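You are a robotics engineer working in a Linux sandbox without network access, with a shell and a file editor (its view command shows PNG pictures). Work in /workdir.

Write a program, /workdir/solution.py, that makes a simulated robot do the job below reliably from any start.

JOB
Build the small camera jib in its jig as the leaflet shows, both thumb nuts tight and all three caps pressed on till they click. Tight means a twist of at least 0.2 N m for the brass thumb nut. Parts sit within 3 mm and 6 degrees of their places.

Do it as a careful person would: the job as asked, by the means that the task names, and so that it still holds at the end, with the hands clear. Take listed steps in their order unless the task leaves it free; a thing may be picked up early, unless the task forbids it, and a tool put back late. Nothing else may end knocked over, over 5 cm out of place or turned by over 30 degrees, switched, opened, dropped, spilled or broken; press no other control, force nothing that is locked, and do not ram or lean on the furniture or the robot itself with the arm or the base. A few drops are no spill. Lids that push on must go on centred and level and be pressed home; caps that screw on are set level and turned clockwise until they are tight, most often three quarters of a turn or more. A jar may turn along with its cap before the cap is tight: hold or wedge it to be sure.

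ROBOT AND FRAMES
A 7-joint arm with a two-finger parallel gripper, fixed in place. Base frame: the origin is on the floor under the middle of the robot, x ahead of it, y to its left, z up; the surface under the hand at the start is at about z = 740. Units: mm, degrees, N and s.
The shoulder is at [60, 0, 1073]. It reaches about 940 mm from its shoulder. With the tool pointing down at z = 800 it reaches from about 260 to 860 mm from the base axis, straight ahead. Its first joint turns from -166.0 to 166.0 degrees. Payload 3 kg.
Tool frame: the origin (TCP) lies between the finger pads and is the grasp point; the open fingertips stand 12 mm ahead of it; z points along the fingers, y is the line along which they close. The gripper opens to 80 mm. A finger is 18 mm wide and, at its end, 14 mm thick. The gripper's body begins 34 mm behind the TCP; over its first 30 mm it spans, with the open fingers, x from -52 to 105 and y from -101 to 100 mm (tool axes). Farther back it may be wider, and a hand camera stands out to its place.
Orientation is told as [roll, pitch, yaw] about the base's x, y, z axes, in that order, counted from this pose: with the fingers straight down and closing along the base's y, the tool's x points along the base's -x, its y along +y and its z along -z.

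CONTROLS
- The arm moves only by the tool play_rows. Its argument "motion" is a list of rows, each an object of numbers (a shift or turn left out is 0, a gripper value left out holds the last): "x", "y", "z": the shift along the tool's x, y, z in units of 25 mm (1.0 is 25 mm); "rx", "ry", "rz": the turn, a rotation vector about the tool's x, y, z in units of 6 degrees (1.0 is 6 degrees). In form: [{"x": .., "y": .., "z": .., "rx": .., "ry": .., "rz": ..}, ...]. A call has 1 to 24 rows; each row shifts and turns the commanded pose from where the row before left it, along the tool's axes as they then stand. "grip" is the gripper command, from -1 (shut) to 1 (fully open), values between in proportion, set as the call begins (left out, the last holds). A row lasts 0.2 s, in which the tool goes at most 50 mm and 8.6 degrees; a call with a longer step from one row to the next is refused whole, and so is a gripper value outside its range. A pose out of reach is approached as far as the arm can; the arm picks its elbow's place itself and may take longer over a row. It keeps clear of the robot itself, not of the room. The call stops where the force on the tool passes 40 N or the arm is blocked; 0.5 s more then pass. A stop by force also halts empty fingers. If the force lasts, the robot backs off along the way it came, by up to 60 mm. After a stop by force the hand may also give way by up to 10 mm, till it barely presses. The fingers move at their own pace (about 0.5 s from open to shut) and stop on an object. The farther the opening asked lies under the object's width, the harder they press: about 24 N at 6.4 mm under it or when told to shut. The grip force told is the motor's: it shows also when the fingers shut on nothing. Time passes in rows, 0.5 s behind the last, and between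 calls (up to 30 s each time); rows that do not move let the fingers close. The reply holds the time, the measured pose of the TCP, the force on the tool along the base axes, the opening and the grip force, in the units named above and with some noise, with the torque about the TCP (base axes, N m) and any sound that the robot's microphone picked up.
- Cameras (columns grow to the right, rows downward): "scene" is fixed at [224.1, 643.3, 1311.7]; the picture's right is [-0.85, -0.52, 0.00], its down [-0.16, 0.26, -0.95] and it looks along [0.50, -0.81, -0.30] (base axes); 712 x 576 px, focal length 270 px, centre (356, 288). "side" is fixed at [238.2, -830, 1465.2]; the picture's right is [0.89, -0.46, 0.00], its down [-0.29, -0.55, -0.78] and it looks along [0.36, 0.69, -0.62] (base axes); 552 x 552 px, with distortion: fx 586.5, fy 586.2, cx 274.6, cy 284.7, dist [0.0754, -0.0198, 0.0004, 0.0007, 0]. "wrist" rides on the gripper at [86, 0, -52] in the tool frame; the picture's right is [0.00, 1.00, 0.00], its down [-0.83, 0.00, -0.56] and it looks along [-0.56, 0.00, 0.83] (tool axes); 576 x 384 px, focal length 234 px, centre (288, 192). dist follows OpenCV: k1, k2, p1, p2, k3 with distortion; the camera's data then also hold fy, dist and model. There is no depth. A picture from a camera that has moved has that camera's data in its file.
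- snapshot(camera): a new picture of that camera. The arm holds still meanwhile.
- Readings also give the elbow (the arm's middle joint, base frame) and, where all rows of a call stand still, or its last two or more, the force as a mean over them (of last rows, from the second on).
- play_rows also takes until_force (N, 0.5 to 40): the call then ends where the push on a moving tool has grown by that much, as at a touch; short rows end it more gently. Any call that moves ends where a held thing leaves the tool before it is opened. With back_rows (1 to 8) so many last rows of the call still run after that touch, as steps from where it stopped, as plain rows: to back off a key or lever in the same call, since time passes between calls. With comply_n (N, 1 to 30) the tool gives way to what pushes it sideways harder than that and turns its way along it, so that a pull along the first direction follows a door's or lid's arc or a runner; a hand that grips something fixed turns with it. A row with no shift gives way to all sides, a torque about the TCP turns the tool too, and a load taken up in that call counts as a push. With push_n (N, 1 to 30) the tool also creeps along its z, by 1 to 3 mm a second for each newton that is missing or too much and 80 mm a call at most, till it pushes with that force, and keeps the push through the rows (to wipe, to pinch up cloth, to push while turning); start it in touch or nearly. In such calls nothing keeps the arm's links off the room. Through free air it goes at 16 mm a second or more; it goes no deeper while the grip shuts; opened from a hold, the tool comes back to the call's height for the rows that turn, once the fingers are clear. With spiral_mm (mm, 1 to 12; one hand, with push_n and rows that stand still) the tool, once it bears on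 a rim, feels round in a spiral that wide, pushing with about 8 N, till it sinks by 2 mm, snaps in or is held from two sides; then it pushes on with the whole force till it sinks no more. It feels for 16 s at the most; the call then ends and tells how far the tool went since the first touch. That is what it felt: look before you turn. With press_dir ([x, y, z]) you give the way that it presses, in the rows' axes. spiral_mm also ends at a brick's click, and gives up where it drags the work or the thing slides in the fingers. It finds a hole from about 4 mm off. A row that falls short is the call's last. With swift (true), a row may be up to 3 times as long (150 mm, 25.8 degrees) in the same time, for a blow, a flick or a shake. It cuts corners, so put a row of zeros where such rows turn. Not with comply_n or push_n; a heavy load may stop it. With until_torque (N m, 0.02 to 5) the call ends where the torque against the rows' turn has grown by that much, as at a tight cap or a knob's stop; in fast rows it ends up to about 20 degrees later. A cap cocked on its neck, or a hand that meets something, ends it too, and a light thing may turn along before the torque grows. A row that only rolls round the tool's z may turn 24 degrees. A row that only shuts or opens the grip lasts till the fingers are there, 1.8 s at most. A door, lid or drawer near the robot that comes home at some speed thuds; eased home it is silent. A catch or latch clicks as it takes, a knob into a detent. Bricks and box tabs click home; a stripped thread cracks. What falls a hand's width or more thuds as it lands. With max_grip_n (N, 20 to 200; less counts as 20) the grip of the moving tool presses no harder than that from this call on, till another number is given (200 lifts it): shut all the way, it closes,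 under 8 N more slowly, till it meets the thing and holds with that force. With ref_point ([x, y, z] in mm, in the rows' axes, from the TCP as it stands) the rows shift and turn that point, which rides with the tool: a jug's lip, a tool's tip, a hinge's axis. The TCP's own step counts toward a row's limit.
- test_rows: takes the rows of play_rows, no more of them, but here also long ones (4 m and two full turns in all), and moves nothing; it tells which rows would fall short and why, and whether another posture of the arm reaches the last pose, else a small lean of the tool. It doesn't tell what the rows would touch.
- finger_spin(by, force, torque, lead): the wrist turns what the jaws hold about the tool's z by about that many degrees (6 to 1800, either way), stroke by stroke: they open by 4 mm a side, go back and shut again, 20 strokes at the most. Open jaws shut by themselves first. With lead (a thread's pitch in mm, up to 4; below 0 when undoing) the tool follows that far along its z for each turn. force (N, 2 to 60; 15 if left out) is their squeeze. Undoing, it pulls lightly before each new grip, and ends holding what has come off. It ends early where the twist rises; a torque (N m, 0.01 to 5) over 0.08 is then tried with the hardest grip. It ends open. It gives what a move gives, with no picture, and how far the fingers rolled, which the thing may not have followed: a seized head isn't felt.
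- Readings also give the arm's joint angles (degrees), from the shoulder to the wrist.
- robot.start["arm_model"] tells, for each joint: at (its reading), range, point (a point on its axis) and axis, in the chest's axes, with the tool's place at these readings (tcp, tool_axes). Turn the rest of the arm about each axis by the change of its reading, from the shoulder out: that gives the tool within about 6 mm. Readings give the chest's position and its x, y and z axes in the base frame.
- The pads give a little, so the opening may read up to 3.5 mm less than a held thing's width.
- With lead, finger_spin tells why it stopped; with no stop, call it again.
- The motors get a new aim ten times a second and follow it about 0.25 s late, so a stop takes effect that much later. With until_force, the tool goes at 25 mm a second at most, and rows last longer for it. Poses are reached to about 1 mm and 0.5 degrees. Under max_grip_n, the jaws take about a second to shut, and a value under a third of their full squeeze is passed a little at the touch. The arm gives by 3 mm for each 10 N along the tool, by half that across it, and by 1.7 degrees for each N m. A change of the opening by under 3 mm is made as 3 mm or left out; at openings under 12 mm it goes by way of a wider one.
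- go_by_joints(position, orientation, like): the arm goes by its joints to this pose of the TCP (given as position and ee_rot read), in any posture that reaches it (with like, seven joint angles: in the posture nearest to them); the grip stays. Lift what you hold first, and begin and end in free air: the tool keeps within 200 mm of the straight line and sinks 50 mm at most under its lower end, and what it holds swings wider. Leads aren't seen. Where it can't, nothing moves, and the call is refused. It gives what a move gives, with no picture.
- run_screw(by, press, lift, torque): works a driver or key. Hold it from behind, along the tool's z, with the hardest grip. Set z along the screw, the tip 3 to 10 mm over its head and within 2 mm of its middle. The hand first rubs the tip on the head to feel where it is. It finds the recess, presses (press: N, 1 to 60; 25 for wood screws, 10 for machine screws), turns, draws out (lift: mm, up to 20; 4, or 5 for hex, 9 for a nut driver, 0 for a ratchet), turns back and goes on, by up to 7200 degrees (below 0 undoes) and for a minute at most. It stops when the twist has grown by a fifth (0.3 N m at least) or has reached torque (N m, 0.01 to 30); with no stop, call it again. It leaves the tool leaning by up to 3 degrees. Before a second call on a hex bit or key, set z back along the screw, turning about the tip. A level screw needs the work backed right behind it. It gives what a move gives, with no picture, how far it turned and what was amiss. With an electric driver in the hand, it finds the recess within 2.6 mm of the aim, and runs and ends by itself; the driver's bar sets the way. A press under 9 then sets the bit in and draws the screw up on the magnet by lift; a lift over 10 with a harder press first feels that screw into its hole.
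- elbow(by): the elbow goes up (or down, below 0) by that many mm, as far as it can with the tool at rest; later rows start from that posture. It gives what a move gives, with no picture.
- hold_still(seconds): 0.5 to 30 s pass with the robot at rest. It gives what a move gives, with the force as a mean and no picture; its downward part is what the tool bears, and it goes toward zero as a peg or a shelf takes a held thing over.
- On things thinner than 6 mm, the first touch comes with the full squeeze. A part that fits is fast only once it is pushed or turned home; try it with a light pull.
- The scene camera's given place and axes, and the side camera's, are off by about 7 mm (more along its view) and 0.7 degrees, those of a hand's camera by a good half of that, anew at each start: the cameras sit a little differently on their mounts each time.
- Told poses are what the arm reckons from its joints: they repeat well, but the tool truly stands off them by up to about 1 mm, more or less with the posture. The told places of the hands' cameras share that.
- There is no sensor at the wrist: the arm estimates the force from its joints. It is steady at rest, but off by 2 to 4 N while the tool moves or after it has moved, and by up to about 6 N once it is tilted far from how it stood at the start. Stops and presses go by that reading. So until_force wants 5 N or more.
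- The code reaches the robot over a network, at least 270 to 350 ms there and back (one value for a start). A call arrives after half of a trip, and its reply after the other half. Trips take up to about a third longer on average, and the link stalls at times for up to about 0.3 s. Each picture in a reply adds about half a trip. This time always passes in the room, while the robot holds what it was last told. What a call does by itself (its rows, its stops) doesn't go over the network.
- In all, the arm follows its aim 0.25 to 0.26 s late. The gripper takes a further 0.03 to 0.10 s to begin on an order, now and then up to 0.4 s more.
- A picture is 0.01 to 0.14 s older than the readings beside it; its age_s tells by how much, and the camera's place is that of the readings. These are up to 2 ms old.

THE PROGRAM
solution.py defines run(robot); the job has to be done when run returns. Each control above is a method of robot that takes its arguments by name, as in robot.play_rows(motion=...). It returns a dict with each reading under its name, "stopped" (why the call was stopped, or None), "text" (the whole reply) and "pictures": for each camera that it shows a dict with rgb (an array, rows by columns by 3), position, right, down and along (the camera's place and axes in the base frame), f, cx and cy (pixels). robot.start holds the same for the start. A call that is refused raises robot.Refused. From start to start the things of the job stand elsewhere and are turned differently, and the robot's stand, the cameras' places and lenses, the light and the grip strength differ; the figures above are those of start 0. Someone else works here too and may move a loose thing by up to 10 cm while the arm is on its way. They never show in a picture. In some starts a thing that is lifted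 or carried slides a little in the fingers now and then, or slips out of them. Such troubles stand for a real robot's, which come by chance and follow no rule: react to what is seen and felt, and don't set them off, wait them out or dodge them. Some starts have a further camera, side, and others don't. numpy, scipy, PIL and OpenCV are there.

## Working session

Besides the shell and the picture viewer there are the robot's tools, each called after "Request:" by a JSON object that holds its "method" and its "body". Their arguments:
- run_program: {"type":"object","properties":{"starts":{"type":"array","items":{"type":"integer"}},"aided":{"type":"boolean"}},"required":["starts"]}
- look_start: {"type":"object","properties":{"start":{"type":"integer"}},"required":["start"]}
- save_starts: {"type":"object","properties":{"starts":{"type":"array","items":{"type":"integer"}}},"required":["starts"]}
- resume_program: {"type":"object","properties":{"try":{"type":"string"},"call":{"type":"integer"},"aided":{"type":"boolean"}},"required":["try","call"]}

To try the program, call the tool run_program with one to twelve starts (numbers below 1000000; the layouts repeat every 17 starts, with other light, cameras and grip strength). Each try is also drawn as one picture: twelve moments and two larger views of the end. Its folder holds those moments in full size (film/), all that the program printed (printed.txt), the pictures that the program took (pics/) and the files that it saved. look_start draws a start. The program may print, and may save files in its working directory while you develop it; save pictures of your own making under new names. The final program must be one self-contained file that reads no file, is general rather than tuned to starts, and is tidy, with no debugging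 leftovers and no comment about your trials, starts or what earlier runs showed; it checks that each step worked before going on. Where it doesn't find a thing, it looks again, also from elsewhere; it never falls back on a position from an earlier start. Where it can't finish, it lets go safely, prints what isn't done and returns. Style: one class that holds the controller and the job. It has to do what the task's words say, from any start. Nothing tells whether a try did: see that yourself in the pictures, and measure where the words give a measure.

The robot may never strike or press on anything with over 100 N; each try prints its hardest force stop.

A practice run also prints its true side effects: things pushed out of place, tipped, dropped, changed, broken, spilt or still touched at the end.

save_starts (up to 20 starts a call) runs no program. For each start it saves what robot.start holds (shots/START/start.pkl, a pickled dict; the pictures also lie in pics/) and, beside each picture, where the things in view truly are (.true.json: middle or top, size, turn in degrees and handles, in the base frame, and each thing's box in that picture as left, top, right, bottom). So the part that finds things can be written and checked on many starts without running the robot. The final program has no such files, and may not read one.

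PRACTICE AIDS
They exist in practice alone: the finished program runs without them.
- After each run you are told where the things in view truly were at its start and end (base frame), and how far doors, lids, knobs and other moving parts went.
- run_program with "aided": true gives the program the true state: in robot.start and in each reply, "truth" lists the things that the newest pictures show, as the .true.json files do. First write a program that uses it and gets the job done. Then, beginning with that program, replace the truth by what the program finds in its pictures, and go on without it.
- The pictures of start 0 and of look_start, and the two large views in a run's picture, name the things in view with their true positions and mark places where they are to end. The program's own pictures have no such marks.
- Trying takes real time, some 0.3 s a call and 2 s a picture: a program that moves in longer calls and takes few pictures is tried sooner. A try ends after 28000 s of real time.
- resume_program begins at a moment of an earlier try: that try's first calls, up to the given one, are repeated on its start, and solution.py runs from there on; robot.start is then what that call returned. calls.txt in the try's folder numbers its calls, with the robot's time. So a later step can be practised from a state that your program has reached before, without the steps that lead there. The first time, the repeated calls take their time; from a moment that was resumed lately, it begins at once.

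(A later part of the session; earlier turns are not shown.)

```bash
cd /workdir; cat src/a_head.py src/b_geo.py src/d_hand.py src/y_dev.py
```

```text
"""Builds the small camera jib in its jig, guided by the wrist camera and by touch.

Lengths are mm, angles degrees, forces N. A pose is a 4 x 4 matrix; a part's own
frame stands in the middle of its foot, with x along its length.
"""
import itertools

import cv2
import numpy as np
from scipy.ndimage import gaussian_filter1d
from scipy.spatial import ConvexHull
from scipy.spatial.transform import Rotation

TABLE = 740.0


class Record:
    """A bundle of named values."""

    def __init__(self, **values):
        vars(self).update(values)


# ---------------------------------------------------------------- the kit
# Solids are ("box", x0, x1, y0, y1, z0, z1), or ("disc" | "pin", x, radius, z0, z1).
# Marks are further edges: ("hole", x, radius, z) or ("rim", x0, x1, y0, y1, z).


def kind(colour, level, solids, marks=(), count=1):
    """level is the height at which the part's colour patch lies around its middle."""
    first = solids[0]
    is_round = first[0] == "disc"
    half = (first[2], first[2]) if is_round else (first[2], first[4])
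    return Record(colour=colour, level=level, solids=solids, marks=marks, count=count,
                  round=is_round, half=half, height=first[-1])


KIT = {
    "jig": kind("wood", 16, [("box", -78.5, 78.5, -220, 220, 0, 18), ("box", -31.5, 8.5, 170, 200, 18, 34)],
                [("rim", -64.8, 61.8, 41.7, 68.3, 17), ("rim", -48.8, 61.8, -198.3, -171.7, 17)]),
    "boom": kind("grey", 10, [("box", -200, 200, -12.5, 12.5, 0, 12), ("pin", -185, 6, 12, 49.5)],
                 [("hole", -55, 4.5, 11.3), ("hole", 185, 4.5, 11.3)]),
    "levelling bar": kind("grey", 12, [("box", -132, 132, -9, 9, 0, 12)],
                          [("hole", -120, 4.5, 11.3), ("hole", 120, 4.5, 11.3)]),
    "mast bracket": kind("blue", 9, [("box", -62, 62, -12.5, 12.5, 0, 14), ("box", -62, -54.5, -12.5, 12.5, 14, 39),
                                     ("pin", -10, 4, 14, 42), ("pin", 45, 4, 14, 42)]),
    "camera bracket": kind("orange", 9, [("box", -54, 54, -12.5, 12.5, 0, 14), ("box", -54, -49, -44.5, 12.5, 8, 43),
                                         ("pin", -18, 4, 14, 45), ("pin", 37, 4, 14, 45)]),
    "large counterweight": kind("grey", 10, [("disc", 0, 28, 0, 14)], [("hole", 0, 6.4, 13.3)]),
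    "small counterweight": kind("grey", 11, [("disc", 0, 22, 0, 12)], [("hole", 0, 6.4, 11.3)]),
    "post cap": kind("yellow", 9, [("disc", 0, 14, 0, 16.8)]),
    "thumb nut": kind("yellow", 9, [("disc", 0, 12.7, 4, 16), ("disc", 0, 9.5, 0, 4)], [("hole", 0, 3.9, 16)], count=2),
    "pin cap": kind("red", 7, [("disc", 0, 10, 0, 14.5)], count=2),
    "spacer": kind("grey", 5, [("disc", 0, 11, 0, 8)], [("hole", 0, 4.3, 7.3)], count=4),
}
LEAFLET = Record(half=(15.0, 212.0), depth=192.0, height=262.0, lean=30.0)


# ---------------------------------------------------------------- geometry

def turn(axis, degrees):
    return Rotation.from_euler(axis, degrees, degrees=True).as_matrix()


def frame(position, rotation=np.eye(3)):
    pose = np.eye(4)
    pose[:3, :3], pose[:3, 3] = rotation, position
    return pose


def flat(x, y, z, yaw=0.0):
    return frame((x, y, z), turn("z", yaw))


def inverse(pose):
    return frame(-pose[:3, :3].T @ pose[:3, 3], pose[:3, :3].T)


def carry(pose, points):
    return np.asarray(points, float) @ pose[:3, :3].T + pose[:3, 3]


def heading(pose):
    return np.degrees(np.arctan2(pose[1, 0], pose[0, 0]))


def slant(pose):
    return np.degrees(np.arccos(np.clip(pose[2, 2], -1, 1)))


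def wrap(degrees):
    return (degrees + 180.0) % 360.0 - 180.0


def apart(a, b):
    """Distance of two poses, seen from above."""
    return np.linalg.norm(a[:2, 3] - b[:2, 3])


def corners(box):
    return np.array(list(itertools.product(box[0:2], box[2:4], box[4:6])), float)


def line(a, b, step):
    a, b = np.array(a, float), np.array(b, float)
    length = np.linalg.norm(b - a)
    count = max(2, int(length / step))
    return a + np.outer((np.arange(count) + 0.5) / count, b - a), np.tile((b - a) / length, (count, 1))


def circle(x, radius, z, step):
    angle = np.linspace(0, 2 * np.pi, max(16, int(2 * np.pi * radius / step)), endpoint=False)
    cos, sin = np.cos(angle), np.sin(angle)
    return np.c_[x + radius * cos, radius * sin, z + 0 * cos], np.c_[-sin, cos, 0 * cos]


def rectangle(x0, x1, y0, y1, z, step):
    ends = [(x0, y0, z), (x1, y0, z), (x1, y1, z), (x0, y1, z)]
    return [line(ends[i - 1], ends[i], step) for i in range(4)]


def edges(name, eye):
    """Points and directions of a part's edges as they show from eye, in its own frame."""
    shape = KIT[name]
    step = 2.0 if shape.round else 5.0 if name == "jig" else 3.0
    found = []
    for form, *size in list(shape.solids) + list(shape.marks):
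        if form == "box":
            found += rectangle(*size[:4], size[5], step)
            if size[4] < shape.height:
                found += rectangle(*size[:4], size[4], step)
            found += [line((x, y, size[4]), (x, y, size[5]), step) for x in size[:2] for y in size[2:4]]
        elif form == "rim":
            found += rectangle(*size, 2.5)
        elif form == "hole":
            found.append(circle(*size, 1.5))
        else:
            x, radius, z0, z1 = size
            if form == "disc":
                found += [circle(x, radius, z0, step), circle(x, radius, z1, step)]
            way = eye[:2] - (x, 0)
            spread = np.arccos(min(1.0, radius / (np.linalg.norm(way) + 1e-9)))
            for angle in np.arctan2(way[1], way[0]) + np.array([-spread, spread]):
                side = (x + radius * np.cos(angle), radius * np.sin(angle))
                found.append(line((*side, z0), (*side, z1 - 2 * (form == "pin")), 2.0))
    return np.vstack([f[0] for f in found]), np.vstack([f[1] for f in found])


def hidden(name, points, eye):
    """Which of the points the part's solids hide from eye, all in its own frame."""
    points = points + (0, 0, 1.0) * ((points[:, 2:] < KIT[name].height) & (points[:, 2:] > KIT[name].height - 1.05))
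    ray = eye - points
    ray[np.abs(ray) < 1e-6] = 1e-6
    blocked = np.zeros(len(points), bool)
    for form, *size in KIT[name].solids:
        if form == "box":
            a, b = (np.add(size[0::2], 0.2) - points) / ray, (np.add(size[1::2], -0.2) - points) / ray
            enter, leave = np.minimum(a, b).max(1), np.maximum(a, b).min(1)
        else:
            x, radius, z0, z1 = size
            off = points[:, :2] - (x, 0)
            square = (ray[:, :2] ** 2).sum(1)
            middle = -(off * ray[:, :2]).sum(1) / square
            chord = np.sqrt(np.maximum(middle ** 2 - ((off ** 2).sum(1) - (radius - 0.2) ** 2) / square, 0))
            a, b = (z0 + 0.2 - points[:, 2]) / ray[:, 2], (z1 - 0.2 - points[:, 2]) / ray[:, 2]
            enter, leave = np.maximum(middle - chord, np.minimum(a, b)), np.minimum(middle + chord, np.maximum(a, b))
        blocked |= (leave > enter) & (leave > 0) & (enter < 1)
    return blocked


def skins(name):
    """For each solid of a thing, points that cover it, in its own frame."""
    if name == "leaflet":
        front, side = -LEAFLET.half[0], LEAFLET.half[1]
        return [np.vstack([edge[0] for z in np.arange(0, LEAFLET.height, 9.0) for edge in rectangle(
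            front + z * np.tan(np.radians(LEAFLET.lean)), front + LEAFLET.depth, -side, side, z, 14.0)])]
    clouds = []
    for form, *size in KIT[name].solids:
        if form == "box":
            step = 8.0 if size[3] - size[2] > 100 else 5.0
            axes = [np.linspace(a, b, int((b - a) / step) + 2) for a, b in zip(size[0::2], size[1::2])]
            grid = np.array(list(itertools.product(*axes)))
            clouds.append(grid[(grid[:, 2] == size[5]) | np.isin(grid[:, 0], size[:2]) | np.isin(grid[:, 1], size[2:4])])
        else:
            x, radius, z0, z1 = size
            rings = [circle(x, radius, z, 4.0)[0] for z in np.linspace(z0, z1, int((z1 - z0) / 8) + 2)]
            clouds.append(np.vstack(rings + [circle(x, radius / 2, z1, 6.0)[0]]))
    return clouds


SKINS = {name: skins(name) for name in [*KIT, "leaflet"]}
HULLS = {name: [cloud[ConvexHull(cloud).vertices] for cloud in clouds] for name, clouds in SKINS.items()}


def finger_boxes(opening):
    """The fingers as boxes (x0, x1, y0, y1, z0, z1) in the tool's frame."""
    h = opening / 2
    steps = [(9, h, h + 14, -9, 12), (9.5, h + 2, h + 19, -17, -9), (10.5, h + 5, h + 27, -34, -17)]
    return [(-x, x, *sorted((side * y0, side * y1)), z0, z1) for x, y0, y1, z0, z1 in steps for side in (1, -1)]


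# ---------------------------------------------------------------- the hand

SHOULDER = np.array([60.0, 0.0, 1073.0])
CAMERA = np.array([86.0, 0.0, -52.0])
SIGHT = np.array([-0.563, 0.0, 0.8265])
HAND_BOXES = [(-20, 20, -102, 102, -64, -34), (-32, 32, -102, 102, -150, -64), (72, 112, -14, 14, -85, -44),
              (-52, -20, -45, 45, -110, -45), (-50, 72, -50, 50, -290, -85)]


def hand(position, yaw, lean=0.0):
    """A tool pose with the fingers down; lean swings their tips away from the camera's side."""
    return frame(position, turn("z", yaw) @ turn("y", -lean) @ np.diag([-1.0, 1.0, -1.0]))


def lifted(pose, by):
    return flat(0, 0, by) @ pose


def bearing(point):
    return np.degrees(np.arctan2(point[1] - SHOULDER[1], point[0] - SHOULDER[0]))


def wrist_yaw(tool):
    """The hand's yaw, counted so that it never passes through the last joint's stop."""
    middle = bearing(tool[:3, 3]) + 45
    return middle + wrap(np.degrees(np.arctan2(-tool[0, 1], tool[1, 1])) - middle)


def in_span(tool, spare=0.0):
    way = SHOULDER - carry(tool, (0, 0, -207))
    along = way @ tool[:3, 2]
    return 240 < np.hypot(along, np.sqrt(way @ way - along ** 2) - 88) < 712 - spare


def in_reach(tool, spare=0.0):
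    return in_span(tool, spare) and -100 < wrist_yaw(tool) - bearing(tool[:3, 3]) < 190


def between(start, goal, step, swing):
    """Poses from start (left out) to goal, at most step and swing apart."""
    yaws = wrist_yaw(start), wrist_yaw(goal)
    first, last = (turn("z", -yaw) @ pose[:3, :3] for yaw, pose in zip(yaws, (start, goal)))
    tilt = Rotation.from_matrix(last @ first.T).as_rotvec()
    angle = np.hypot(yaws[1] - yaws[0], np.degrees(np.linalg.norm(tilt)))
    count = int(np.ceil(max(np.linalg.norm(goal[:3, 3] - start[:3, 3]) / step, angle / swing, 1)))
    return [frame(start[:3, 3] + part * (goal[:3, 3] - start[:3, 3]),
                  turn("z", yaws[0] + part * (yaws[1] - yaws[0])) @ Rotation.from_rotvec(part * tilt).as_matrix() @ first)
            for part in np.arange(1, count + 1) / count]


def row(start, goal):
    step = inverse(start) @ goal
    values = [*step[:3, 3] / 25, *Rotation.from_matrix(step[:3, :3]).as_rotvec(degrees=True) / 6]
    return dict(zip(("x", "y", "z", "rx", "ry", "rz"), map(float, values)))


def cloud(things):
    return np.vstack([carry(thing.pose, skin) for thing in things for skin in SKINS[thing.name]] + [np.zeros((1, 3))])


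def gap(solids, pose, points):
    """The least distance between the points and solids that stand in pose's frame."""
    points = carry(inverse(pose), points[((points[:, :2] - pose[:2, 3]) ** 2).sum(1) < 260 ** 2])
    least = 99.0
    for form, *size in solids if len(points) else ():
        if form == "box":
            out = np.maximum(np.array(size[0::2]) - points, points - size[1::2])
        else:
            out = np.c_[np.hypot(points[:, 0] - size[0], points[:, 1]) - size[1],
                        np.maximum(size[2] - points[:, 2], points[:, 2] - size[3])]
        least = min(least, (np.sqrt((np.maximum(out, 0) ** 2).sum(1)) + np.minimum(out.max(1), 0)).min())
    return least


def room(tool, opening, points):
    """Free space about the hand; the body counts as 1.5 mm larger than it is, and the table is in its way."""
    fingers = [("box", *box) for box in finger_boxes(opening)]
    lowest = min(carry(tool, corners(box))[:, 2].min() for box in HAND_BOXES) - TABLE
    return min(gap(fingers, tool, points), gap([("box", *box) for box in HAND_BOXES], tool, points) - 1.5, lowest - 1.5)


def grip(x, tips, width, cost=0.0, y=0.0, any_yaw=False):
    """Where a part may be held: tips is the fingertips' height over its foot."""
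    return Record(x=x, y=y, tips=tips, width=width, cost=cost, any_yaw=any_yaw)


GRIPS = {name: [grip(0, tips, 2 * KIT[name].half[0], any_yaw=True)] for name, tips in (
    ("spacer", 2.3), ("thumb nut", 5.0), ("pin cap", 3.5), ("post cap", 4.0),
    ("large counterweight", 2.5), ("small counterweight", 2.5))}
GRIPS["boom"] = [grip(-15 + off, 3, 25, abs(off) / 2) for off in (0, -12, 12, -30, 30)]
GRIPS["levelling bar"] = [grip(off, 4.5, 18, abs(off) / 3) for off in (0, -15, 15, -30, 30, -50, 50)]
GRIPS["mast bracket"] = [grip(-8, 8.2, 25), grip(-28, 8.2, 25, 8), grip(-10, 22, 8, 12, any_yaw=True), grip(-58, 22, 25, 25)]
GRIPS["camera bracket"] = [grip(-12, 8.2, 25), grip(-28, 8.2, 25, 8), grip(5, 8.2, 25, 8), grip(-18, 22, 8, 12, any_yaw=True),
                           grip(-51.5, 22, 57, 25, y=-16)]


def holding(pose, hold, yaw, lean):
    """The tool's pose when it has the part in that hold."""
    rise = hold.tips + 12 * np.cos(np.radians(lean)) + 9 * abs(np.sin(np.radians(lean)))
    return hand(carry(pose, (hold.x, hold.y, rise)), yaw, lean)


import pickle
np.set_printoptions(precision=2, suppress=True, linewidth=220)


class Dev:
    calls = 0

    def log(self, *a):
        with open("log.txt", "a") as f:
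            print(f"[{self.calls}]", *[round(float(x), 2) if isinstance(x, (float, np.floating)) else x for x in a], file=f)

    def reply(self, b, options, full=False):
        self.calls += 1
        r = b.reading
        extra = {k: v for k, v in r.items() if k not in ("position", "ee_rot", "ft_force", "torque", "grip_width", "grip_force",
                 "joint angles", "stopped", "text", "time_s", "elbow", "chest position", "chest axes", "pictures", "truth", "mean force")
                 and "joints allow" not in k and "stopped" not in k and "stops so far" not in k}
        self.log("    >", " ".join(f"{k}={v:.2g}" for k, v in options.items() if k != "press_dir"), r["position"], r["ee_rot"], "F", r["ft_force"], "T", r["torque"], "w", r["grip_width"], r["grip_force"],
                 "STOP " + r["stopped"].split("; the commanded")[0].replace("the force on the tool changed by as much as was asked", "force").replace("stopped in ", "") if r["stopped"] else "", ("EXTRA", extra) if extra else "")
        if full:
            self.log("TEXT", repr(r["text"]))

    def snap(self, b, reply):
        self.calls += 1
        picture = dict(reply["pictures"]["wrist"])
        picture["rgb"] = cv2.imencode(".png", np.asarray(picture["rgb"]))[1]
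        self.truth = reply.get("truth")
        pickle.dump(dict(picture=picture, tool=b.tool, opening=b.opening, mount=b.mount, table=b.table, truth=self.truth,
                         held=b.held and b.held.name, in_hand=b.in_hand, fixed=[(t.name, t.pose) for t in b.fixed],
                         loose=[(t.name, t.pose) for t in b.loose if t is not b.held]), open(f"view_{self.calls:03d}.pkl", "wb"))

    DROPS = True
    dropped = set()

    def drop(self, b, poses):
        """Rehearses a slip: lets go in the middle of a carry, once a step."""
        if not self.DROPS or not b.held or len(b.fixed) in self.dropped or len(poses) < 6:
            return
        if not self.dropped:
            self.rng = np.random.default_rng(int(1000 * b.jig.pose[0, 3]))
        self.dropped.add(len(b.fixed))
        if self.rng.random() < 0.35:
            return
        n = int(self.rng.integers(3, len(poses) - 1))
        b.follow(poses[:max(1, n - 3)])
        name, b.held = b.held.name, None
        b.follow(poses[max(1, n - 3):n + 1], grip=float(np.clip((b.opening + 6) / 40 - 1, -1, 1)))
        self.log("DROP", name, poses[max(0, n - 3)][:3, 3])
        raise Trouble(f"dropped {name}")

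    def things(self, things):
        self.log("map", "; ".join(f"{t.name} {t.pose[0, 3]:.0f},{t.pose[1, 3]:.0f} {heading(t.pose):.0f} s{t.score:.2f}" for t in things))


DEV = Dev()
```

```bash
cd /workdir; sed -n 1,420p src/e_job.py
```

```text
# ---------------------------------------------------------------- the job

PITCH = 1.25
NUT_TRAVEL = 7.0


class Trouble(Exception):
    """A step did not go as planned."""


class JibBuilder:
    """Moves the arm, keeps a map of the bench and works through the leaflet's steps."""

    def __init__(self, robot):
        self.robot = robot
        self.reading = robot.start
        self.mount = np.eye(4)
        self.table = None
        self.jig = None
        self.fixed = []
        self.loose = []
        self.held = None
        self.in_hand = None
        self.clicked = False

    # ------------------------------------------------------------ moving

    @property
    def tool(self):
        rotation = Rotation.from_euler("xyz", self.reading["ee_rot"], degrees=True).as_matrix()
        return frame(self.reading["position"], rotation @ np.diag([-1.0, 1.0, -1.0]))

    @property
    def opening(self):
        return self.reading["grip_width"]

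    def play(self, rows, **options):
        """Plays the rows; tells why they were stopped, if they were."""
        try:
            self.reading = self.robot.play_rows(motion=rows, **options)
        except self.robot.Refused as refusal:
            raise Trouble(f"a move was refused ({refusal})") from refusal
        DEV.reply(self, options)  #dev
        self.clicked |= "snap" in str(self.reading.get("heard"))
        if self.held and "left the tool" in str(self.reading["stopped"]):
            name, self.held = self.held.name, None
            raise Trouble(f"the {name} slipped out of the fingers")
        return self.reading["stopped"]

    def follow(self, poses, **options):
        """Goes through the poses, one a row."""
        for first in range(0, len(poses), 24):
            part = poses[first:first + 24]
            if self.play([row(a, b) for a, b in zip([self.tool] + part, part)], **options):
                break
        return self.reading["stopped"]

    def move(self, goal, step=20.0, **options):
        return self.follow(between(self.tool, goal, step, 7.0), **options)

    def rise(self, by, step=20.0, **options):
        return self.move(lifted(self.tool, by), step, **options)

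    def settle(self, goal):
        """Takes out what is left of the error after a move."""
        for _ in range(2):
            miss = inverse(self.tool) @ goal
            if np.linalg.norm(miss[:3, 3]) < 0.8 and Rotation.from_matrix(miss[:3, :3]).magnitude() < np.radians(0.3):
                return
            self.move(goal)

    def set_jaws(self, opening):
        return self.play([{"x": 0.0}], grip=float(np.clip(opening / 40 - 1, -1, 1)))

    def shut(self):
        """Shuts the fingers. The jolt as they meet a part may halt them; then they are shut again, a little higher."""
        if self.set_jaws(0):
            self.rise(0.8)
            self.set_jaws(0)

    def push(self, force, rows=8, **options):
        """Presses straight down with the force."""
        return self.play([{"x": 0.0}] * rows, push_n=force, press_dir=(-self.tool[2, :3]).tolist(), **options)

    def roll(self, angle, step, sink=0.0):
        """Turns the hand about its own axis, clockwise as seen from above."""
        count = int(np.ceil(abs(angle) / step))
        return self.play([{"rz": angle / count / 6, "z": sink / count / 25}] * count)

    def others(self, thing):
        return [other for other in self.fixed + self.loose if other is not thing and other is not self.held]

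    def obstacles(self, but=None):
        return cloud(self.others(but))

    def is_clear(self, tool, points):
        if self.held and gap(KIT[self.held.name].solids, tool @ self.in_hand, points) < 7:
            return False
        return in_span(tool, -4) and room(tool, self.opening, points) > 7

    def route(self, goal):
        """The lowest clear way to the goal: up, across and down."""
        start, points = self.tool, self.obstacles()
        under = start[2, 3] - (start @ self.in_hand)[2, 3] if self.held else 15
        level = max(start[2, 3], goal[2, 3], TABLE + 58 + under)
        for rise, pull in sorted(itertools.product((0, 15, 30, 50, 80, 120), (0, 50, 100, 170)), key=sum):
            ends = [lifted(pose, level + rise - pose[2, 3]) for pose in (start, goal)]
            inward = [frame(-pull * turn("z", bearing(pose[:3, 3]))[:, 0]) @ pose for pose in ends]
            way = [ends[0], *(inward if pull else []), ends[1]]
            if all(self.is_clear(pose, points) for a, b in zip(way, way[1:]) for pose in between(a, b, 20, 8)):
                return way + [goal]
        raise Trouble("there is no clear way")

    def travel(self, goal):
        poses, last = [], self.tool
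        for corner in self.route(goal):
            if not np.allclose(corner, last, atol=0.01):
                poses += between(last, corner, 40.0 if apart(last, corner) > 1 else 25.0, 7.5) + [corner]
            last = corner
        DEV.drop(self, poses)  #dev
        if poses and self.follow(poses[:-1]):
            raise Trouble(f"the arm was stopped on its way ({self.reading['stopped']})")
        if np.linalg.norm(self.tool[:3, 3] - goal[:3, 3]) > 6:
            raise Trouble("the arm fell short")

    # ------------------------------------------------------------ looking

    def look(self):
        reply = self.robot.snapshot(camera="wrist")
        DEV.snap(self, reply)  #dev
        return make_view(reply["pictures"]["wrist"], self.tool, self.opening, self.mount)

    def look_from(self, pose):
        self.travel(pose)
        return self.look()

    def look_at(self, point, distance, yaw):
        """A view of the point from the pose, as near to yaw and upright as may be, that is free and in reach."""
        points = self.obstacles()
        choices = itertools.product(range(-180, 180, 15), (0, -12, 12, -24, 24), (1.0, 1.25, 1.6))
        for off, lean, scale in sorted(choices, key=lambda c: abs(c[0]) + 2 * abs(c[1]) + 150 * c[2]):
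            pose = hand((0, 0, 0), yaw + off, lean)
            pose[:3, 3] = point - carry(pose, CAMERA + scale * distance * SIGHT)
            if pose[2, 3] > TABLE + 75 and in_reach(pose, 5) and room(pose, 80, points) > 15:
                return self.look_from(pose)
        raise Trouble("there is no place to look from")

    def survey(self, shift=0.0):
        """Pictures of the whole bench."""
        fan = [(25, 480, 950, -20), (-8, 480, 950, -20), (-42, 480, 950, -20),
               (-36, 690, 930, -5), (-10, 640, 930, -12), (16, 690, 930, -5)]
        self.set_jaws(80)
        return [self.look_from(hand((*(SHOULDER + turn("z", angle + shift) @ (out, 0, 0))[:2], height), angle + shift, lean))
                for angle, out, height, lean in fan]

    def find_jig(self):
        """Finds the jig and the leaflet, and learns from the jig how the camera sits. Gives the views."""
        for shift in (0, 15, -15):
            views = self.survey(shift)
            self.table = table_hue(views)
            for rough in search("jig", views, self.table, (650, -100, TABLE), 400, []):
                sides = [(-50, 160, 90, 0), (-50, 160, 0, 0), (-50, 160, -90, 0), (-70, 150, 0, -22), (-30, 180, 0, 22)]
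                about = [self.look_from(hand(carry(rough.pose, (x, 0, z)), heading(rough.pose) + yaw, lean))
                         for x, z, yaw, lean in sides]
                result = calibrate(about + [views[4]], rough)
                if result.used >= 4:
                    self.mount, self.jig = result.mount, Record(name="jig", pose=result.pose)
                    for view in views + about:
                        view.pose = view.told @ self.mount
                    behind = carry(self.jig.pose, (150, 30, 0))
                    yaws = heading(self.jig.pose) + np.array([-45, 45])
                    self.fixed = [self.jig] + search("leaflet", views + about, self.table, behind, 250, [self.jig], tuple(yaws))
                    DEV.log("jig", [(t.name, t.pose[:3, 3], heading(t.pose)) for t in self.fixed])  #dev
                    return views + about
        raise Trouble("the jig was not found")

    def missing(self, name):
        return KIT[name].count - sum(thing.name == name for thing in self.fixed + self.loose)

    def map_parts(self, views):
        """Finds all parts that are not mounted yet."""
        self.loose = []
        for name in list(KIT)[1:]:
            if self.missing(name):
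                self.loose += find(name, views, self.table, (660, -130, TABLE), 520, self.others(None), self.missing(name))
        DEV.things(self.loose)  #dev

    def search_jig(self, name):
        """Looks for a part that has come to lie on the jig."""
        top = lifted(self.jig.pose, KIT["jig"].height)
        views = [self.look_at(carry(top, (0, y, 0)), 230, off) for y, off in ((-140, -40), (0, 0), (140, 40))]
        found = find(name, views, self.table, top[:3, 3], 235, self.others(None), 3)
        on_top = [thing for thing in found if (np.abs(carry(inverse(top), thing.pose[:3, 3]))[:2] < KIT["jig"].half).all()]
        self.loose += on_top[:self.missing(name)]
        DEV.things(on_top)  #dev

    def locate(self, name):
        """The nearest loose part of that name; if none is on the map, it is looked for from other places."""
        for shift in (8, -8, 16, None):
            things = [thing for thing in self.loose if thing.name == name]
            if things:
                return min(things, key=lambda thing: apart(thing.pose, self.tool))
            if shift is not None:
                self.map_parts(self.survey(shift))
                if self.missing(name):
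                    self.search_jig(name)
        raise Trouble(f"no {name} was found")

    def inspect(self, thing):
        """Measures a loose part from close by, and follows it if it has been moved."""
        shape = KIT[thing.name]
        place = thing.pose[:3, 3].copy()
        yaw = bearing(place)
        if shape.half[0] > 100:
            yaw += wrap(2 * (heading(thing.pose) + 90 - yaw)) / 2
        distance = 150 + 0.45 * shape.half[0]
        self.set_jaws(80)
        for far, radius, off in ((distance, 12, 0), (distance + 130, 125, 0), (distance, 30, 50)):
            view = self.look_at(place + (0, 0, shape.height / 2), far, yaw + off)
            for found in find(thing.name, [view], self.table, place, radius, self.others(thing)):
                DEV.log("  seen", thing.name, found.pose[:3, 3], heading(found.pose), found.score, "was", place)  #dev
                thing.pose = found.pose
                if far > distance and apart(found.pose, frame(place)) > 5:
                    self.inspect(thing)
                return
        raise Trouble(f"the {thing.name} is not where it was")

    # ------------------------------------------------------------ gripping

    def best_hold(self, thing, target, leans, worst=12):
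        """The best way to take the part and to let go of it at target, or None."""
        shape, points, plans = KIT[thing.name], self.obstacles(but=thing), []

        def best(pose, hold, offs, lean, spares):
            own, options = cloud([Record(name=thing.name, pose=pose)]), []
            for off in offs:
                tool = holding(pose, hold, heading(pose) + off, lean)
                for spare in spares if in_reach(tool) and in_reach(lifted(tool, 60), -3) else ():
                    free = min(room(tool, hold.width + spare, points), room(tool, hold.width + spare, own) + (spare > 5) * 4)
                    if free > 1.5:
                        cost = abs(wrist_yaw(tool) - bearing(tool[:3, 3])) / 15 + 1.5 * max(0, 7 - free) + (16 - spare) / 3
                        options.append(Record(cost=cost, tool=tool, opening=hold.width + spare))
                    if free > 7:
                        break
            return min(options, key=lambda option: option.cost, default=None)

        for hold, lean in itertools.product(GRIPS[thing.name], leans):
            cost = hold.cost + abs(lean) / 2
            if hold.cost > worst or any(plan.cost < cost + 6 for plan in plans):
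                continue
            offs = range(0, 360, 15) if hold.any_yaw else (0, 180)
            for some in [offs] if shape.round else [[off] for off in offs]:
                take = best(thing.pose, hold, some, lean, (16, 10, 6))
                for early in (0, 4, 8, 12) if thing.name == "levelling bar" else (0,):
                    put = take and best(lifted(target, early), hold, some, lean, (8,))
                    if put:
                        plans.append(Record(cost=cost + take.cost + put.cost + early / 2, hold=hold, lean=lean,
                                            take=take, put=put, early=early))
        return min(plans, key=lambda plan: plan.cost, default=None)

    def pick(self, thing, plan):
        """Grips the part as planned. Tells whether it is in the fingers."""
        DEV.log("  pick", thing.name, plan.hold.x, plan.hold.tips, "lean", plan.lean, "yaw", wrist_yaw(plan.take.tool), wrist_yaw(plan.put.tool), "open", plan.take.opening, "early", plan.early, "cost", plan.cost)  #dev
        goal = plan.take.tool
        above = lifted(goal, np.clip(max(solid[-1] for solid in KIT[thing.name].solids) - plan.hold.tips + 5, 25, 40))
        self.travel(above)
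        self.set_jaws(plan.take.opening)
        self.settle(above)
        still = fit(self.look(), [thing], thing.pose, (2, 2, 0, 0, 0, 1), (3, 3, 0, 0, 0, 0), self.others(thing), 80)
        DEV.log("  still", still.change, still.share)  #dev
        if still.share < 0.4 or np.linalg.norm(still.change[:2]) > 3:
            return False
        if not self.move(goal, 5, until_force=10):
            self.shut()
            if -4 < self.opening - plan.hold.width < 2:
                pose = flat(*thing.pose[:3, 3], wrist_yaw(goal)) if KIT[thing.name].round else thing.pose
                # The pads centre the part and turn it square to themselves.
                self.held, self.in_hand = thing, inverse(goal) @ pose
                self.in_hand[[0, 2], 3] = (inverse(self.tool) @ pose)[[0, 2], 3]
                return True
            self.set_jaws(plan.take.opening)
        self.move(above)
        return False

    def has_slid(self, view):
        """Whether the held part shows clearly elsewhere in the fingers than it was taken."""
        thing = Record(name=self.held.name, pose=self.tool @ self.in_hand)
        taken = fit(view, [thing], self.tool, (1, 0.3, 0.3, 0.3, 0.5, 0.3), (1, 0, 0, 0, 0, 0), focus=60)
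        free = fit(view, [thing], self.tool, (4, 0.3, 4, 0.3, 10, 0.3), (8, 0, 8, 0, 20, 0), focus=60)
        ends = carry(thing.pose, np.vstack(HULLS[thing.name]))
        shift = np.linalg.norm(carry(free.motion, ends) - ends, axis=1).max()
        DEV.log("  hold", taken.change, taken.share, "wide", free.change, free.share, "shift", shift)  #dev
        return shift > 4 and free.share > max(taken.share + 0.25, 0.6)

    def release(self, opening):
        self.held = None
        self.set_jaws(opening)
        self.rise(40)

    def set_down(self, spot):
        """Puts the held part on the table."""
        thing = self.held
        if KIT[thing.name].round:
            spot = flat(*spot[:3, 3], heading(self.tool @ self.in_hand) + bearing(spot[:3, 3]) - bearing(self.tool[:3, 3]))
        self.travel(lifted(spot, 20) @ inverse(self.in_hand))
        self.move(lifted(spot, -2) @ inverse(self.in_hand), 4, until_force=7)
        thing.pose = spot
        self.release(self.opening + 14)

    def free_spot(self, thing, yaw):
        """A place on the table, between the robot and the jig, with room about it."""
        points = self.obstacles(but=thing)
        spots = [flat(*carry(self.jig.pose, (x, y, 0)), yaw) for x in range(-270, -140, 20) for y in range(-260, 261, 20)]
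        return max(spots, key=lambda spot: min(gap(KIT[thing.name].solids, spot, points), 60) - apart(spot, thing.pose) / 25)

    def fingertips_on(self, point, but):
        """The best pose for pressing on the point with the shut fingers."""
        points, options = self.obstacles(but), []
        for lean, off in itertools.product((0, 4, 8, 14), range(-90, 91, 15)):
            tool = holding(frame(point), grip(0, 0, 0), bearing(point) + off, lean)
            if in_reach(tool):
                options.append((min(room(tool, 0, points), 6) - abs(off) / 100 - lean / 4, tool))
        if not options:
            raise Trouble("the place is out of reach")
        return max(options, key=lambda option: option[0])[1]

    def drag_free(self, thing):
        """Draws a part that lies too close to something else away from it, with the fingertips on its top."""
        shape, points = KIT[thing.name], self.obstacles(but=thing)
        ways = [turn("z", angle)[:, 0] for angle in range(0, 360, 15)]
        way = max(ways, key=lambda way: sum(gap(shape.solids, frame(far * way) @ thing.pose, points) for far in (10, 20, 30)))
        tool = self.fingertips_on(carry(thing.pose, (0, 0, shape.height)) + 2 * way, thing)
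        DEV.log("  drag", thing.name, way, wrist_yaw(tool))  #dev
        self.travel(lifted(tool, 30))
        self.set_jaws(0)
        self.move(lifted(tool, -4), 5, until_force=6)
        self.move(frame(30 * way) @ self.tool, 3, push_n=12)
        self.rise(40)
        thing.pose = frame(25 * way) @ thing.pose

    def take(self, thing, target):
        """Picks the part up so that it can be set on target, first shifting it if it lies badly. Gives the plan."""
        for _ in range(4):
            self.inspect(thing)
            plan = self.best_hold(thing, target, (0,) if thing.name == "thumb nut" else (0, 3, 6, 12))
            if plan:
                if self.pick(thing, plan):
                    return plan
                continue
            spot = self.free_spot(thing, heading(target))
            plan = self.best_hold(thing, spot, (0, 6, 12, 18, 24, -18, -24, -30, -36, -42, -48), worst=99)
            if not plan:
                self.drag_free(thing)
            elif self.pick(thing, plan):
                self.set_down(spot)
        raise Trouble(f"the {thing.name} cannot be gripped")

    # ------------------------------------------------------------ mounting

    def lower(self, goal, early):
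        """Lowers the held part over its pins or into its pocket. Tells whether it went all the way."""
        for feel in (False, True, False):
            if feel and not early:
                self.push(10, spiral_mm=4)
                DEV.log("  spiral", self.reading["text"].split("chest axes")[1][70:330].replace("\n", " "))  #dev
            else:
                self.rise(goal[2, 3] + (early or -3) - self.tool[2, 3], 4, until_force=12)
            DEV.log("  down", self.tool[:3, 3] - goal[:3, 3])  #dev
            if self.tool[2, 3] - goal[2, 3] < early + 1.5:
                return True
        return False

    def start_cap(self, goal):
        """Presses the held cap on until it clicks. Tells whether it is on its pin at least."""
        self.move(lifted(goal, 5), 3)
        for force in (10, 16, 22):
            if not self.clicked:
                self.push(force, **({"spiral_mm": 4} if self.tool[2, 3] - goal[2, 3] > 7 else {"comply_n": 3}))
                DEV.log("  pressed", force, self.tool[:3, 3] - goal[:3, 3])  #dev
        self.push(3)
        return self.clicked or self.tool[2, 3] - goal[2, 3] < 5

    def start_nut(self, goal):
        """Sets the held nut on its pin and gives it a first part of a turn. Tells whether it stands low enough."""
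        self.rise(goal[2, 3] + 3 - self.tool[2, 3], 3, until_force=8)
        DEV.log("  down", self.tool[:3, 3] - goal[:3, 3])  #dev
        self.roll(np.clip(wrist_yaw(self.tool) - self.free_yaws(self.tool[:3, 3])[0], 1, 70), 8, sink=2)
        DEV.log("  started", self.tool[:3, 3] - goal[:3, 3])  #dev
        return self.tool[2, 3] - goal[2, 3] < NUT_TRAVEL + 3

    def put_on(self, step, wary):
        """Takes a part to its place and leaves it there. If wary, one that seems to have slid is not even tried."""
        thing = self.locate(step.name)
        plan = self.take(thing, step.target)
        target = flat(*step.target[:3, 3], wrist_yaw(plan.put.tool)) if KIT[step.name].round else step.target
        clear = step.top - target[2, 3] + 9
        for _ in range(2):
            self.travel(lifted(target, clear) @ inverse(self.in_hand))
            view = self.look()
            if wary and self.has_slid(view):
                raise Trouble(f"the {step.name} has slid in the fingers")
            near = self.others(thing) + [Record(name=thing.name, pose=self.tool @ self.in_hand)]
            local = fit(view, step.anchors, target, (1, 1, 0.1, 0, 0, 0.1), (2, 2, 0, 0, 0, 0), near, 60)
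            DEV.log("  local", local.change, local.share)  #dev
            goal = (target @ nudge(0.7 * local.change) if local.share > 0.6 else target) @ inverse(self.in_hand)
            self.settle(lifted(goal, clear))
            if "cap" in step.name:
                on = self.start_cap(goal)
            else:
                on = self.start_nut(goal) if step.name == "thumb nut" else self.lower(goal, plan.early)
            if on:
                felt = (goal + self.tool)[:2, 3] / 2 + (goal[:3, :3] @ self.in_hand[:3, 3])[:2]
                step.target = flat(*felt, target[2, 3], heading(target))
                self.loose.remove(thing)
                self.release(plan.put.opening)
                return
            self.rise(goal[2, 3] + clear - self.tool[2, 3], 5)
        raise Trouble(f"the {step.name} does not go on")
```

```bash
cd /workdir; sed -n 420,640p src/e_job.py
```

```text
        raise Trouble(f"the {step.name} does not go on")

    def free_yaws(self, centre):
        """The lowest and the highest yaw through which the half open hand can roll about the point."""
        points, ends = self.obstacles(), []
        for side in (-1, 1):
            yaws = side * np.arange(0, 91, 6)
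            free = [in_reach(hand(centre, yaw)) and room(hand(centre, yaw), 36, points) > 3 for yaw in yaws[1:]]
            ends.append(float(yaws[(free + [False]).index(False)]))
        return ends

    def stroke(self, centre, low, high):
        """Grips the nut about centre and turns it from the high yaw to the low one. Gives where its axis was felt."""
        start = hand(centre, high)
        self.move(start)
        self.settle(start)
        self.shut()
        if abs(self.opening - 2 * KIT["thumb nut"].half[0]) > 4:
            raise Trouble("the thumb nut is not on its pin")
        across = self.tool[:3, 1] * (1, 1, 0)
        felt = centre + 0.5 * across * (across @ (self.tool[:3, 3] - centre))
        self.roll(high - low, 12, sink=1.5)
        self.set_jaws(36)
        return felt

    def touch_top(self, top, yaw, opening):
        """Sets the fingertips lightly on a nut or cap whose top should be at the point. Tells how much higher it is."""
        above = hand(top + (0, 0, 22), yaw)
        self.rise(max(above[2, 3] - self.tool[2, 3], 0))
        if abs(self.opening - opening) > 2:
            self.set_jaws(opening)
        self.move(above)
        self.settle(above)
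        self.push(7, rows=10)
        return self.tool[2, 3] - 12 - top[2]

    def run_down(self, seat, low, high):
        """Turns the nut until it sinks no more and the pads slip on it. Gives the middle of its top."""
        centre, height = seat + (0, 0, 18.5), NUT_TRAVEL
        self.play([{"x": 0.0}], max_grip_n=34)
        for _ in range(5):
            self.set_jaws(36)
            self.travel(hand(centre + (0, 0, 25), high))
            for _ in range(int(np.ceil(max(height + 0.6, 0.8) / PITCH * 360 / (high - low)))):
                centre = self.stroke(centre, low, high)
            top = np.r_[centre[:2], seat[2] + KIT["thumb nut"].height]
            last, height = height, self.touch_top(top, low, 0)
            self.rise(10)
            DEV.log("  nut", height, centre, low, high)  #dev
            if height < 2 and last - height < 0.4:
                self.play([{"x": 0.0}], max_grip_n=200)
                return top
        raise Trouble("the thumb nut does not run down")

    def tighten(self, seat):
        """Screws the nut down, then turns it on with the fingertips pressed on its top: they bite where a weak grip slips."""
        low, high = self.free_yaws(seat + (0, 0, 18.5))
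        if high - low < 30:
            raise Trouble("there is no room to turn the thumb nut")
        top = self.run_down(seat, low, high)
        for _ in range(8):
            self.touch_top(top, high - 5, 10.5)
            self.push(30, comply_n=3)
            self.roll(high - low - 10, 8, sink=3.5)
            DEV.log("  rub", round(high - 5 - wrist_yaw(self.tool)), self.reading["ft_force"][2], self.reading["torque"][2])  #dev
            self.push(2)
        self.rise(30)

    def press_cap(self, step):
        """Presses a cap that has not clicked yet home with the shut fingertips."""
        top = carry(step.target, (0, 0, KIT[step.name].height))
        yaw = wrist_yaw(self.fingertips_on(top, None))
        self.travel(hand(top + (0, 0, 40), yaw))
        self.touch_top(top, yaw, 0)
        for force in (20, 30):
            if not self.clicked:
                self.push(force, comply_n=3)
        height = self.tool[2, 3] - 12 - top[2]
        DEV.log("  cap top", height, self.clicked)  #dev
        self.push(2)
        self.rise(30)
        if not self.clicked and abs(height) > 1:
            raise Trouble(f"the {step.name} does not click")

    def seen_in_place(self, step, rises=(0,)):
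        """The part as it is seen at its place, or one of the rises over it, from either of two sides; else None."""
        place = step.target[:3, 3]
        self.set_jaws(80)
        for off in (0, 60):
            view = self.look_at(place + (0, 0, 8), 150 + 0.45 * KIT[step.name].half[0], bearing(place) + off)
            for model in [Record(name=step.name, pose=lifted(step.target, rise)) for rise in rises]:
                seen = fit(view, [model], model.pose, (2, 2, 0.1, 0.1, 0.1, 1), (3, 3, 0, 0, 0, 0), self.others(None))
                DEV.log("  check", step.name, seen.change, seen.share)  #dev
                if seen.share > 0.6 and np.linalg.norm(seen.change[:2]) < 2.5:
                    pose = seen.motion @ model.pose
                    return Record(name=step.name, pose=flat(*pose[:2, 3], place[2], heading(pose)))
        return None

    def let_go(self):
        """Puts a held part back where it was taken, and lifts the hand clear."""
        if self.held:
            self.set_down(self.held.pose)
        else:
            self.release(min(self.opening + 12, 80))

    def is_left_there(self, step, placed):
        """After a mishap: maps the bench anew and tells whether the step's part is at its place by now."""
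        self.let_go()
        self.map_parts(self.survey())
        if not self.missing(step.name):
            return False
        if self.seen_in_place(step, (0, 3.5, NUT_TRAVEL) if step.name == "thumb nut" or "cap" in step.name else (0,)):
            return True
        self.search_jig(step.name)
        return placed and self.missing(step.name) > 0 and step.name != "thumb nut"

    def do_step(self, step):
        """Mounts one part, and tries again after a mishap."""
        placed = False
        for attempt in range(7):
            try:
                placed = doubted = attempt > 0 and self.is_left_there(step, placed)
                if not placed:
                    self.clicked = False
                    self.put_on(step, wary=attempt < 2)
                    placed = True
                if step.name == "thumb nut":
                    self.tighten(step.target[:3, 3])
                if "cap" in step.name and not self.clicked:
                    self.press_cap(step)
                part = self.seen_in_place(step)
                if not part and not doubted:
                    raise Trouble("it is not seen at its place")
                self.fixed.append(part or Record(name=step.name, pose=step.target))
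                return
            except Trouble as trouble:
                print(f"Trying the {step.name} again: {trouble}.")
                DEV.log("TROUBLE", trouble)  #dev
        raise Trouble(f"the {step.name} could not be mounted")

    def mounted(self, name):
        return next(thing for thing in self.fixed if thing.name == name)

    def find_post(self, boom):
        """The top of the boom's post, measured anew: the boom's play on its pins shows most at that end."""
        top = (-185, 0, 49.5)
        post = frame(carry(boom.pose, top) - (0, 0, 30))
        for off in (0, 60):
            view = self.look_at(post[:3, 3], 140, bearing(post[:3, 3]) + off)
            seen = fit(view, [boom], post, (3, 3, 0.1, 0, 0, 0.3), (4, 4, 0, 0, 0, 0), self.others(boom), 40)
            DEV.log("  post", seen.change, seen.share)  #dev
            if seen.share > 0.6:
                boom.pose = seen.motion @ boom.pose
                break
        return carry(boom.pose, top)

    def steps(self):
        """The leaflet's steps: the part, its place, what that place is on, and the height of the pins or rim there."""
        def step(name, target, anchors, top):
            return Record(name=name, target=target, anchors=anchors, top=top)

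        jig = self.jig.pose
        yield step("mast bracket", jig @ flat(-1.5, 55, 12), [self.jig], TABLE + 18)
        yield step("camera bracket", jig @ flat(6.5, -185, 12), [self.jig], TABLE + 18)
        brackets = [self.mounted("mast bracket"), self.mounted("camera bracket")]
        pins = [[carry(bracket.pose, (solid[1], 0, solid[4])) for solid in KIT[bracket.name].solids[2:]] for bracket in brackets]
        for bracket, pair in zip(brackets, pins):
            for pin in pair[::-1]:
                yield step("spacer", flat(*pin[:2], TABLE + 26), [bracket], pin[2])
        for name, a, b in zip(("boom", "levelling bar"), *pins):
            holes = [mark[1] for mark in KIT[name].marks]
            pose = flat(*(a + b)[:2] / 2, TABLE + 34, np.degrees(np.arctan2(*(b - a)[1::-1]))) @ flat(-np.mean(holes), 0, 0)
            yield step(name, pose, brackets, b[2])
        for name, bracket, pair in zip(("thumb nut", "pin cap"), brackets, pins):
            for pin in pair[::-1]:
                yield step(name, flat(*pin[:2], TABLE + 46), [bracket], pin[2])
        boom = self.mounted("boom")
        post = self.find_post(boom)
        for name, height in (("large counterweight", 46), ("small counterweight", 60), ("post cap", 72)):
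            yield step(name, flat(*post[:2], TABLE + height), [boom], post[2])

    def give_up(self, trouble):
        """Lets go safely and tells what is left to do."""
        try:
            self.let_go()
        except Trouble as further:
            print(f"The hand could not be cleared: {further}.")
        self.loose = []
        left = [f"{self.missing(name)} x {name}" for name in list(KIT)[1:] if self.missing(name)]
        print(f"Stopped, since {trouble}. Not mounted: {', '.join(left)}.")

    def build(self):
        try:
            self.map_parts(self.find_jig())
            for step in self.steps():
                DEV.log("STEP", step.name, "t", self.reading["time_s"])  #dev
                self.do_step(step)
            self.rise(50)
            print("The jib is built.")
        except Trouble as trouble:
            self.give_up(trouble)


def run(robot):
    JibBuilder(robot).build()
```

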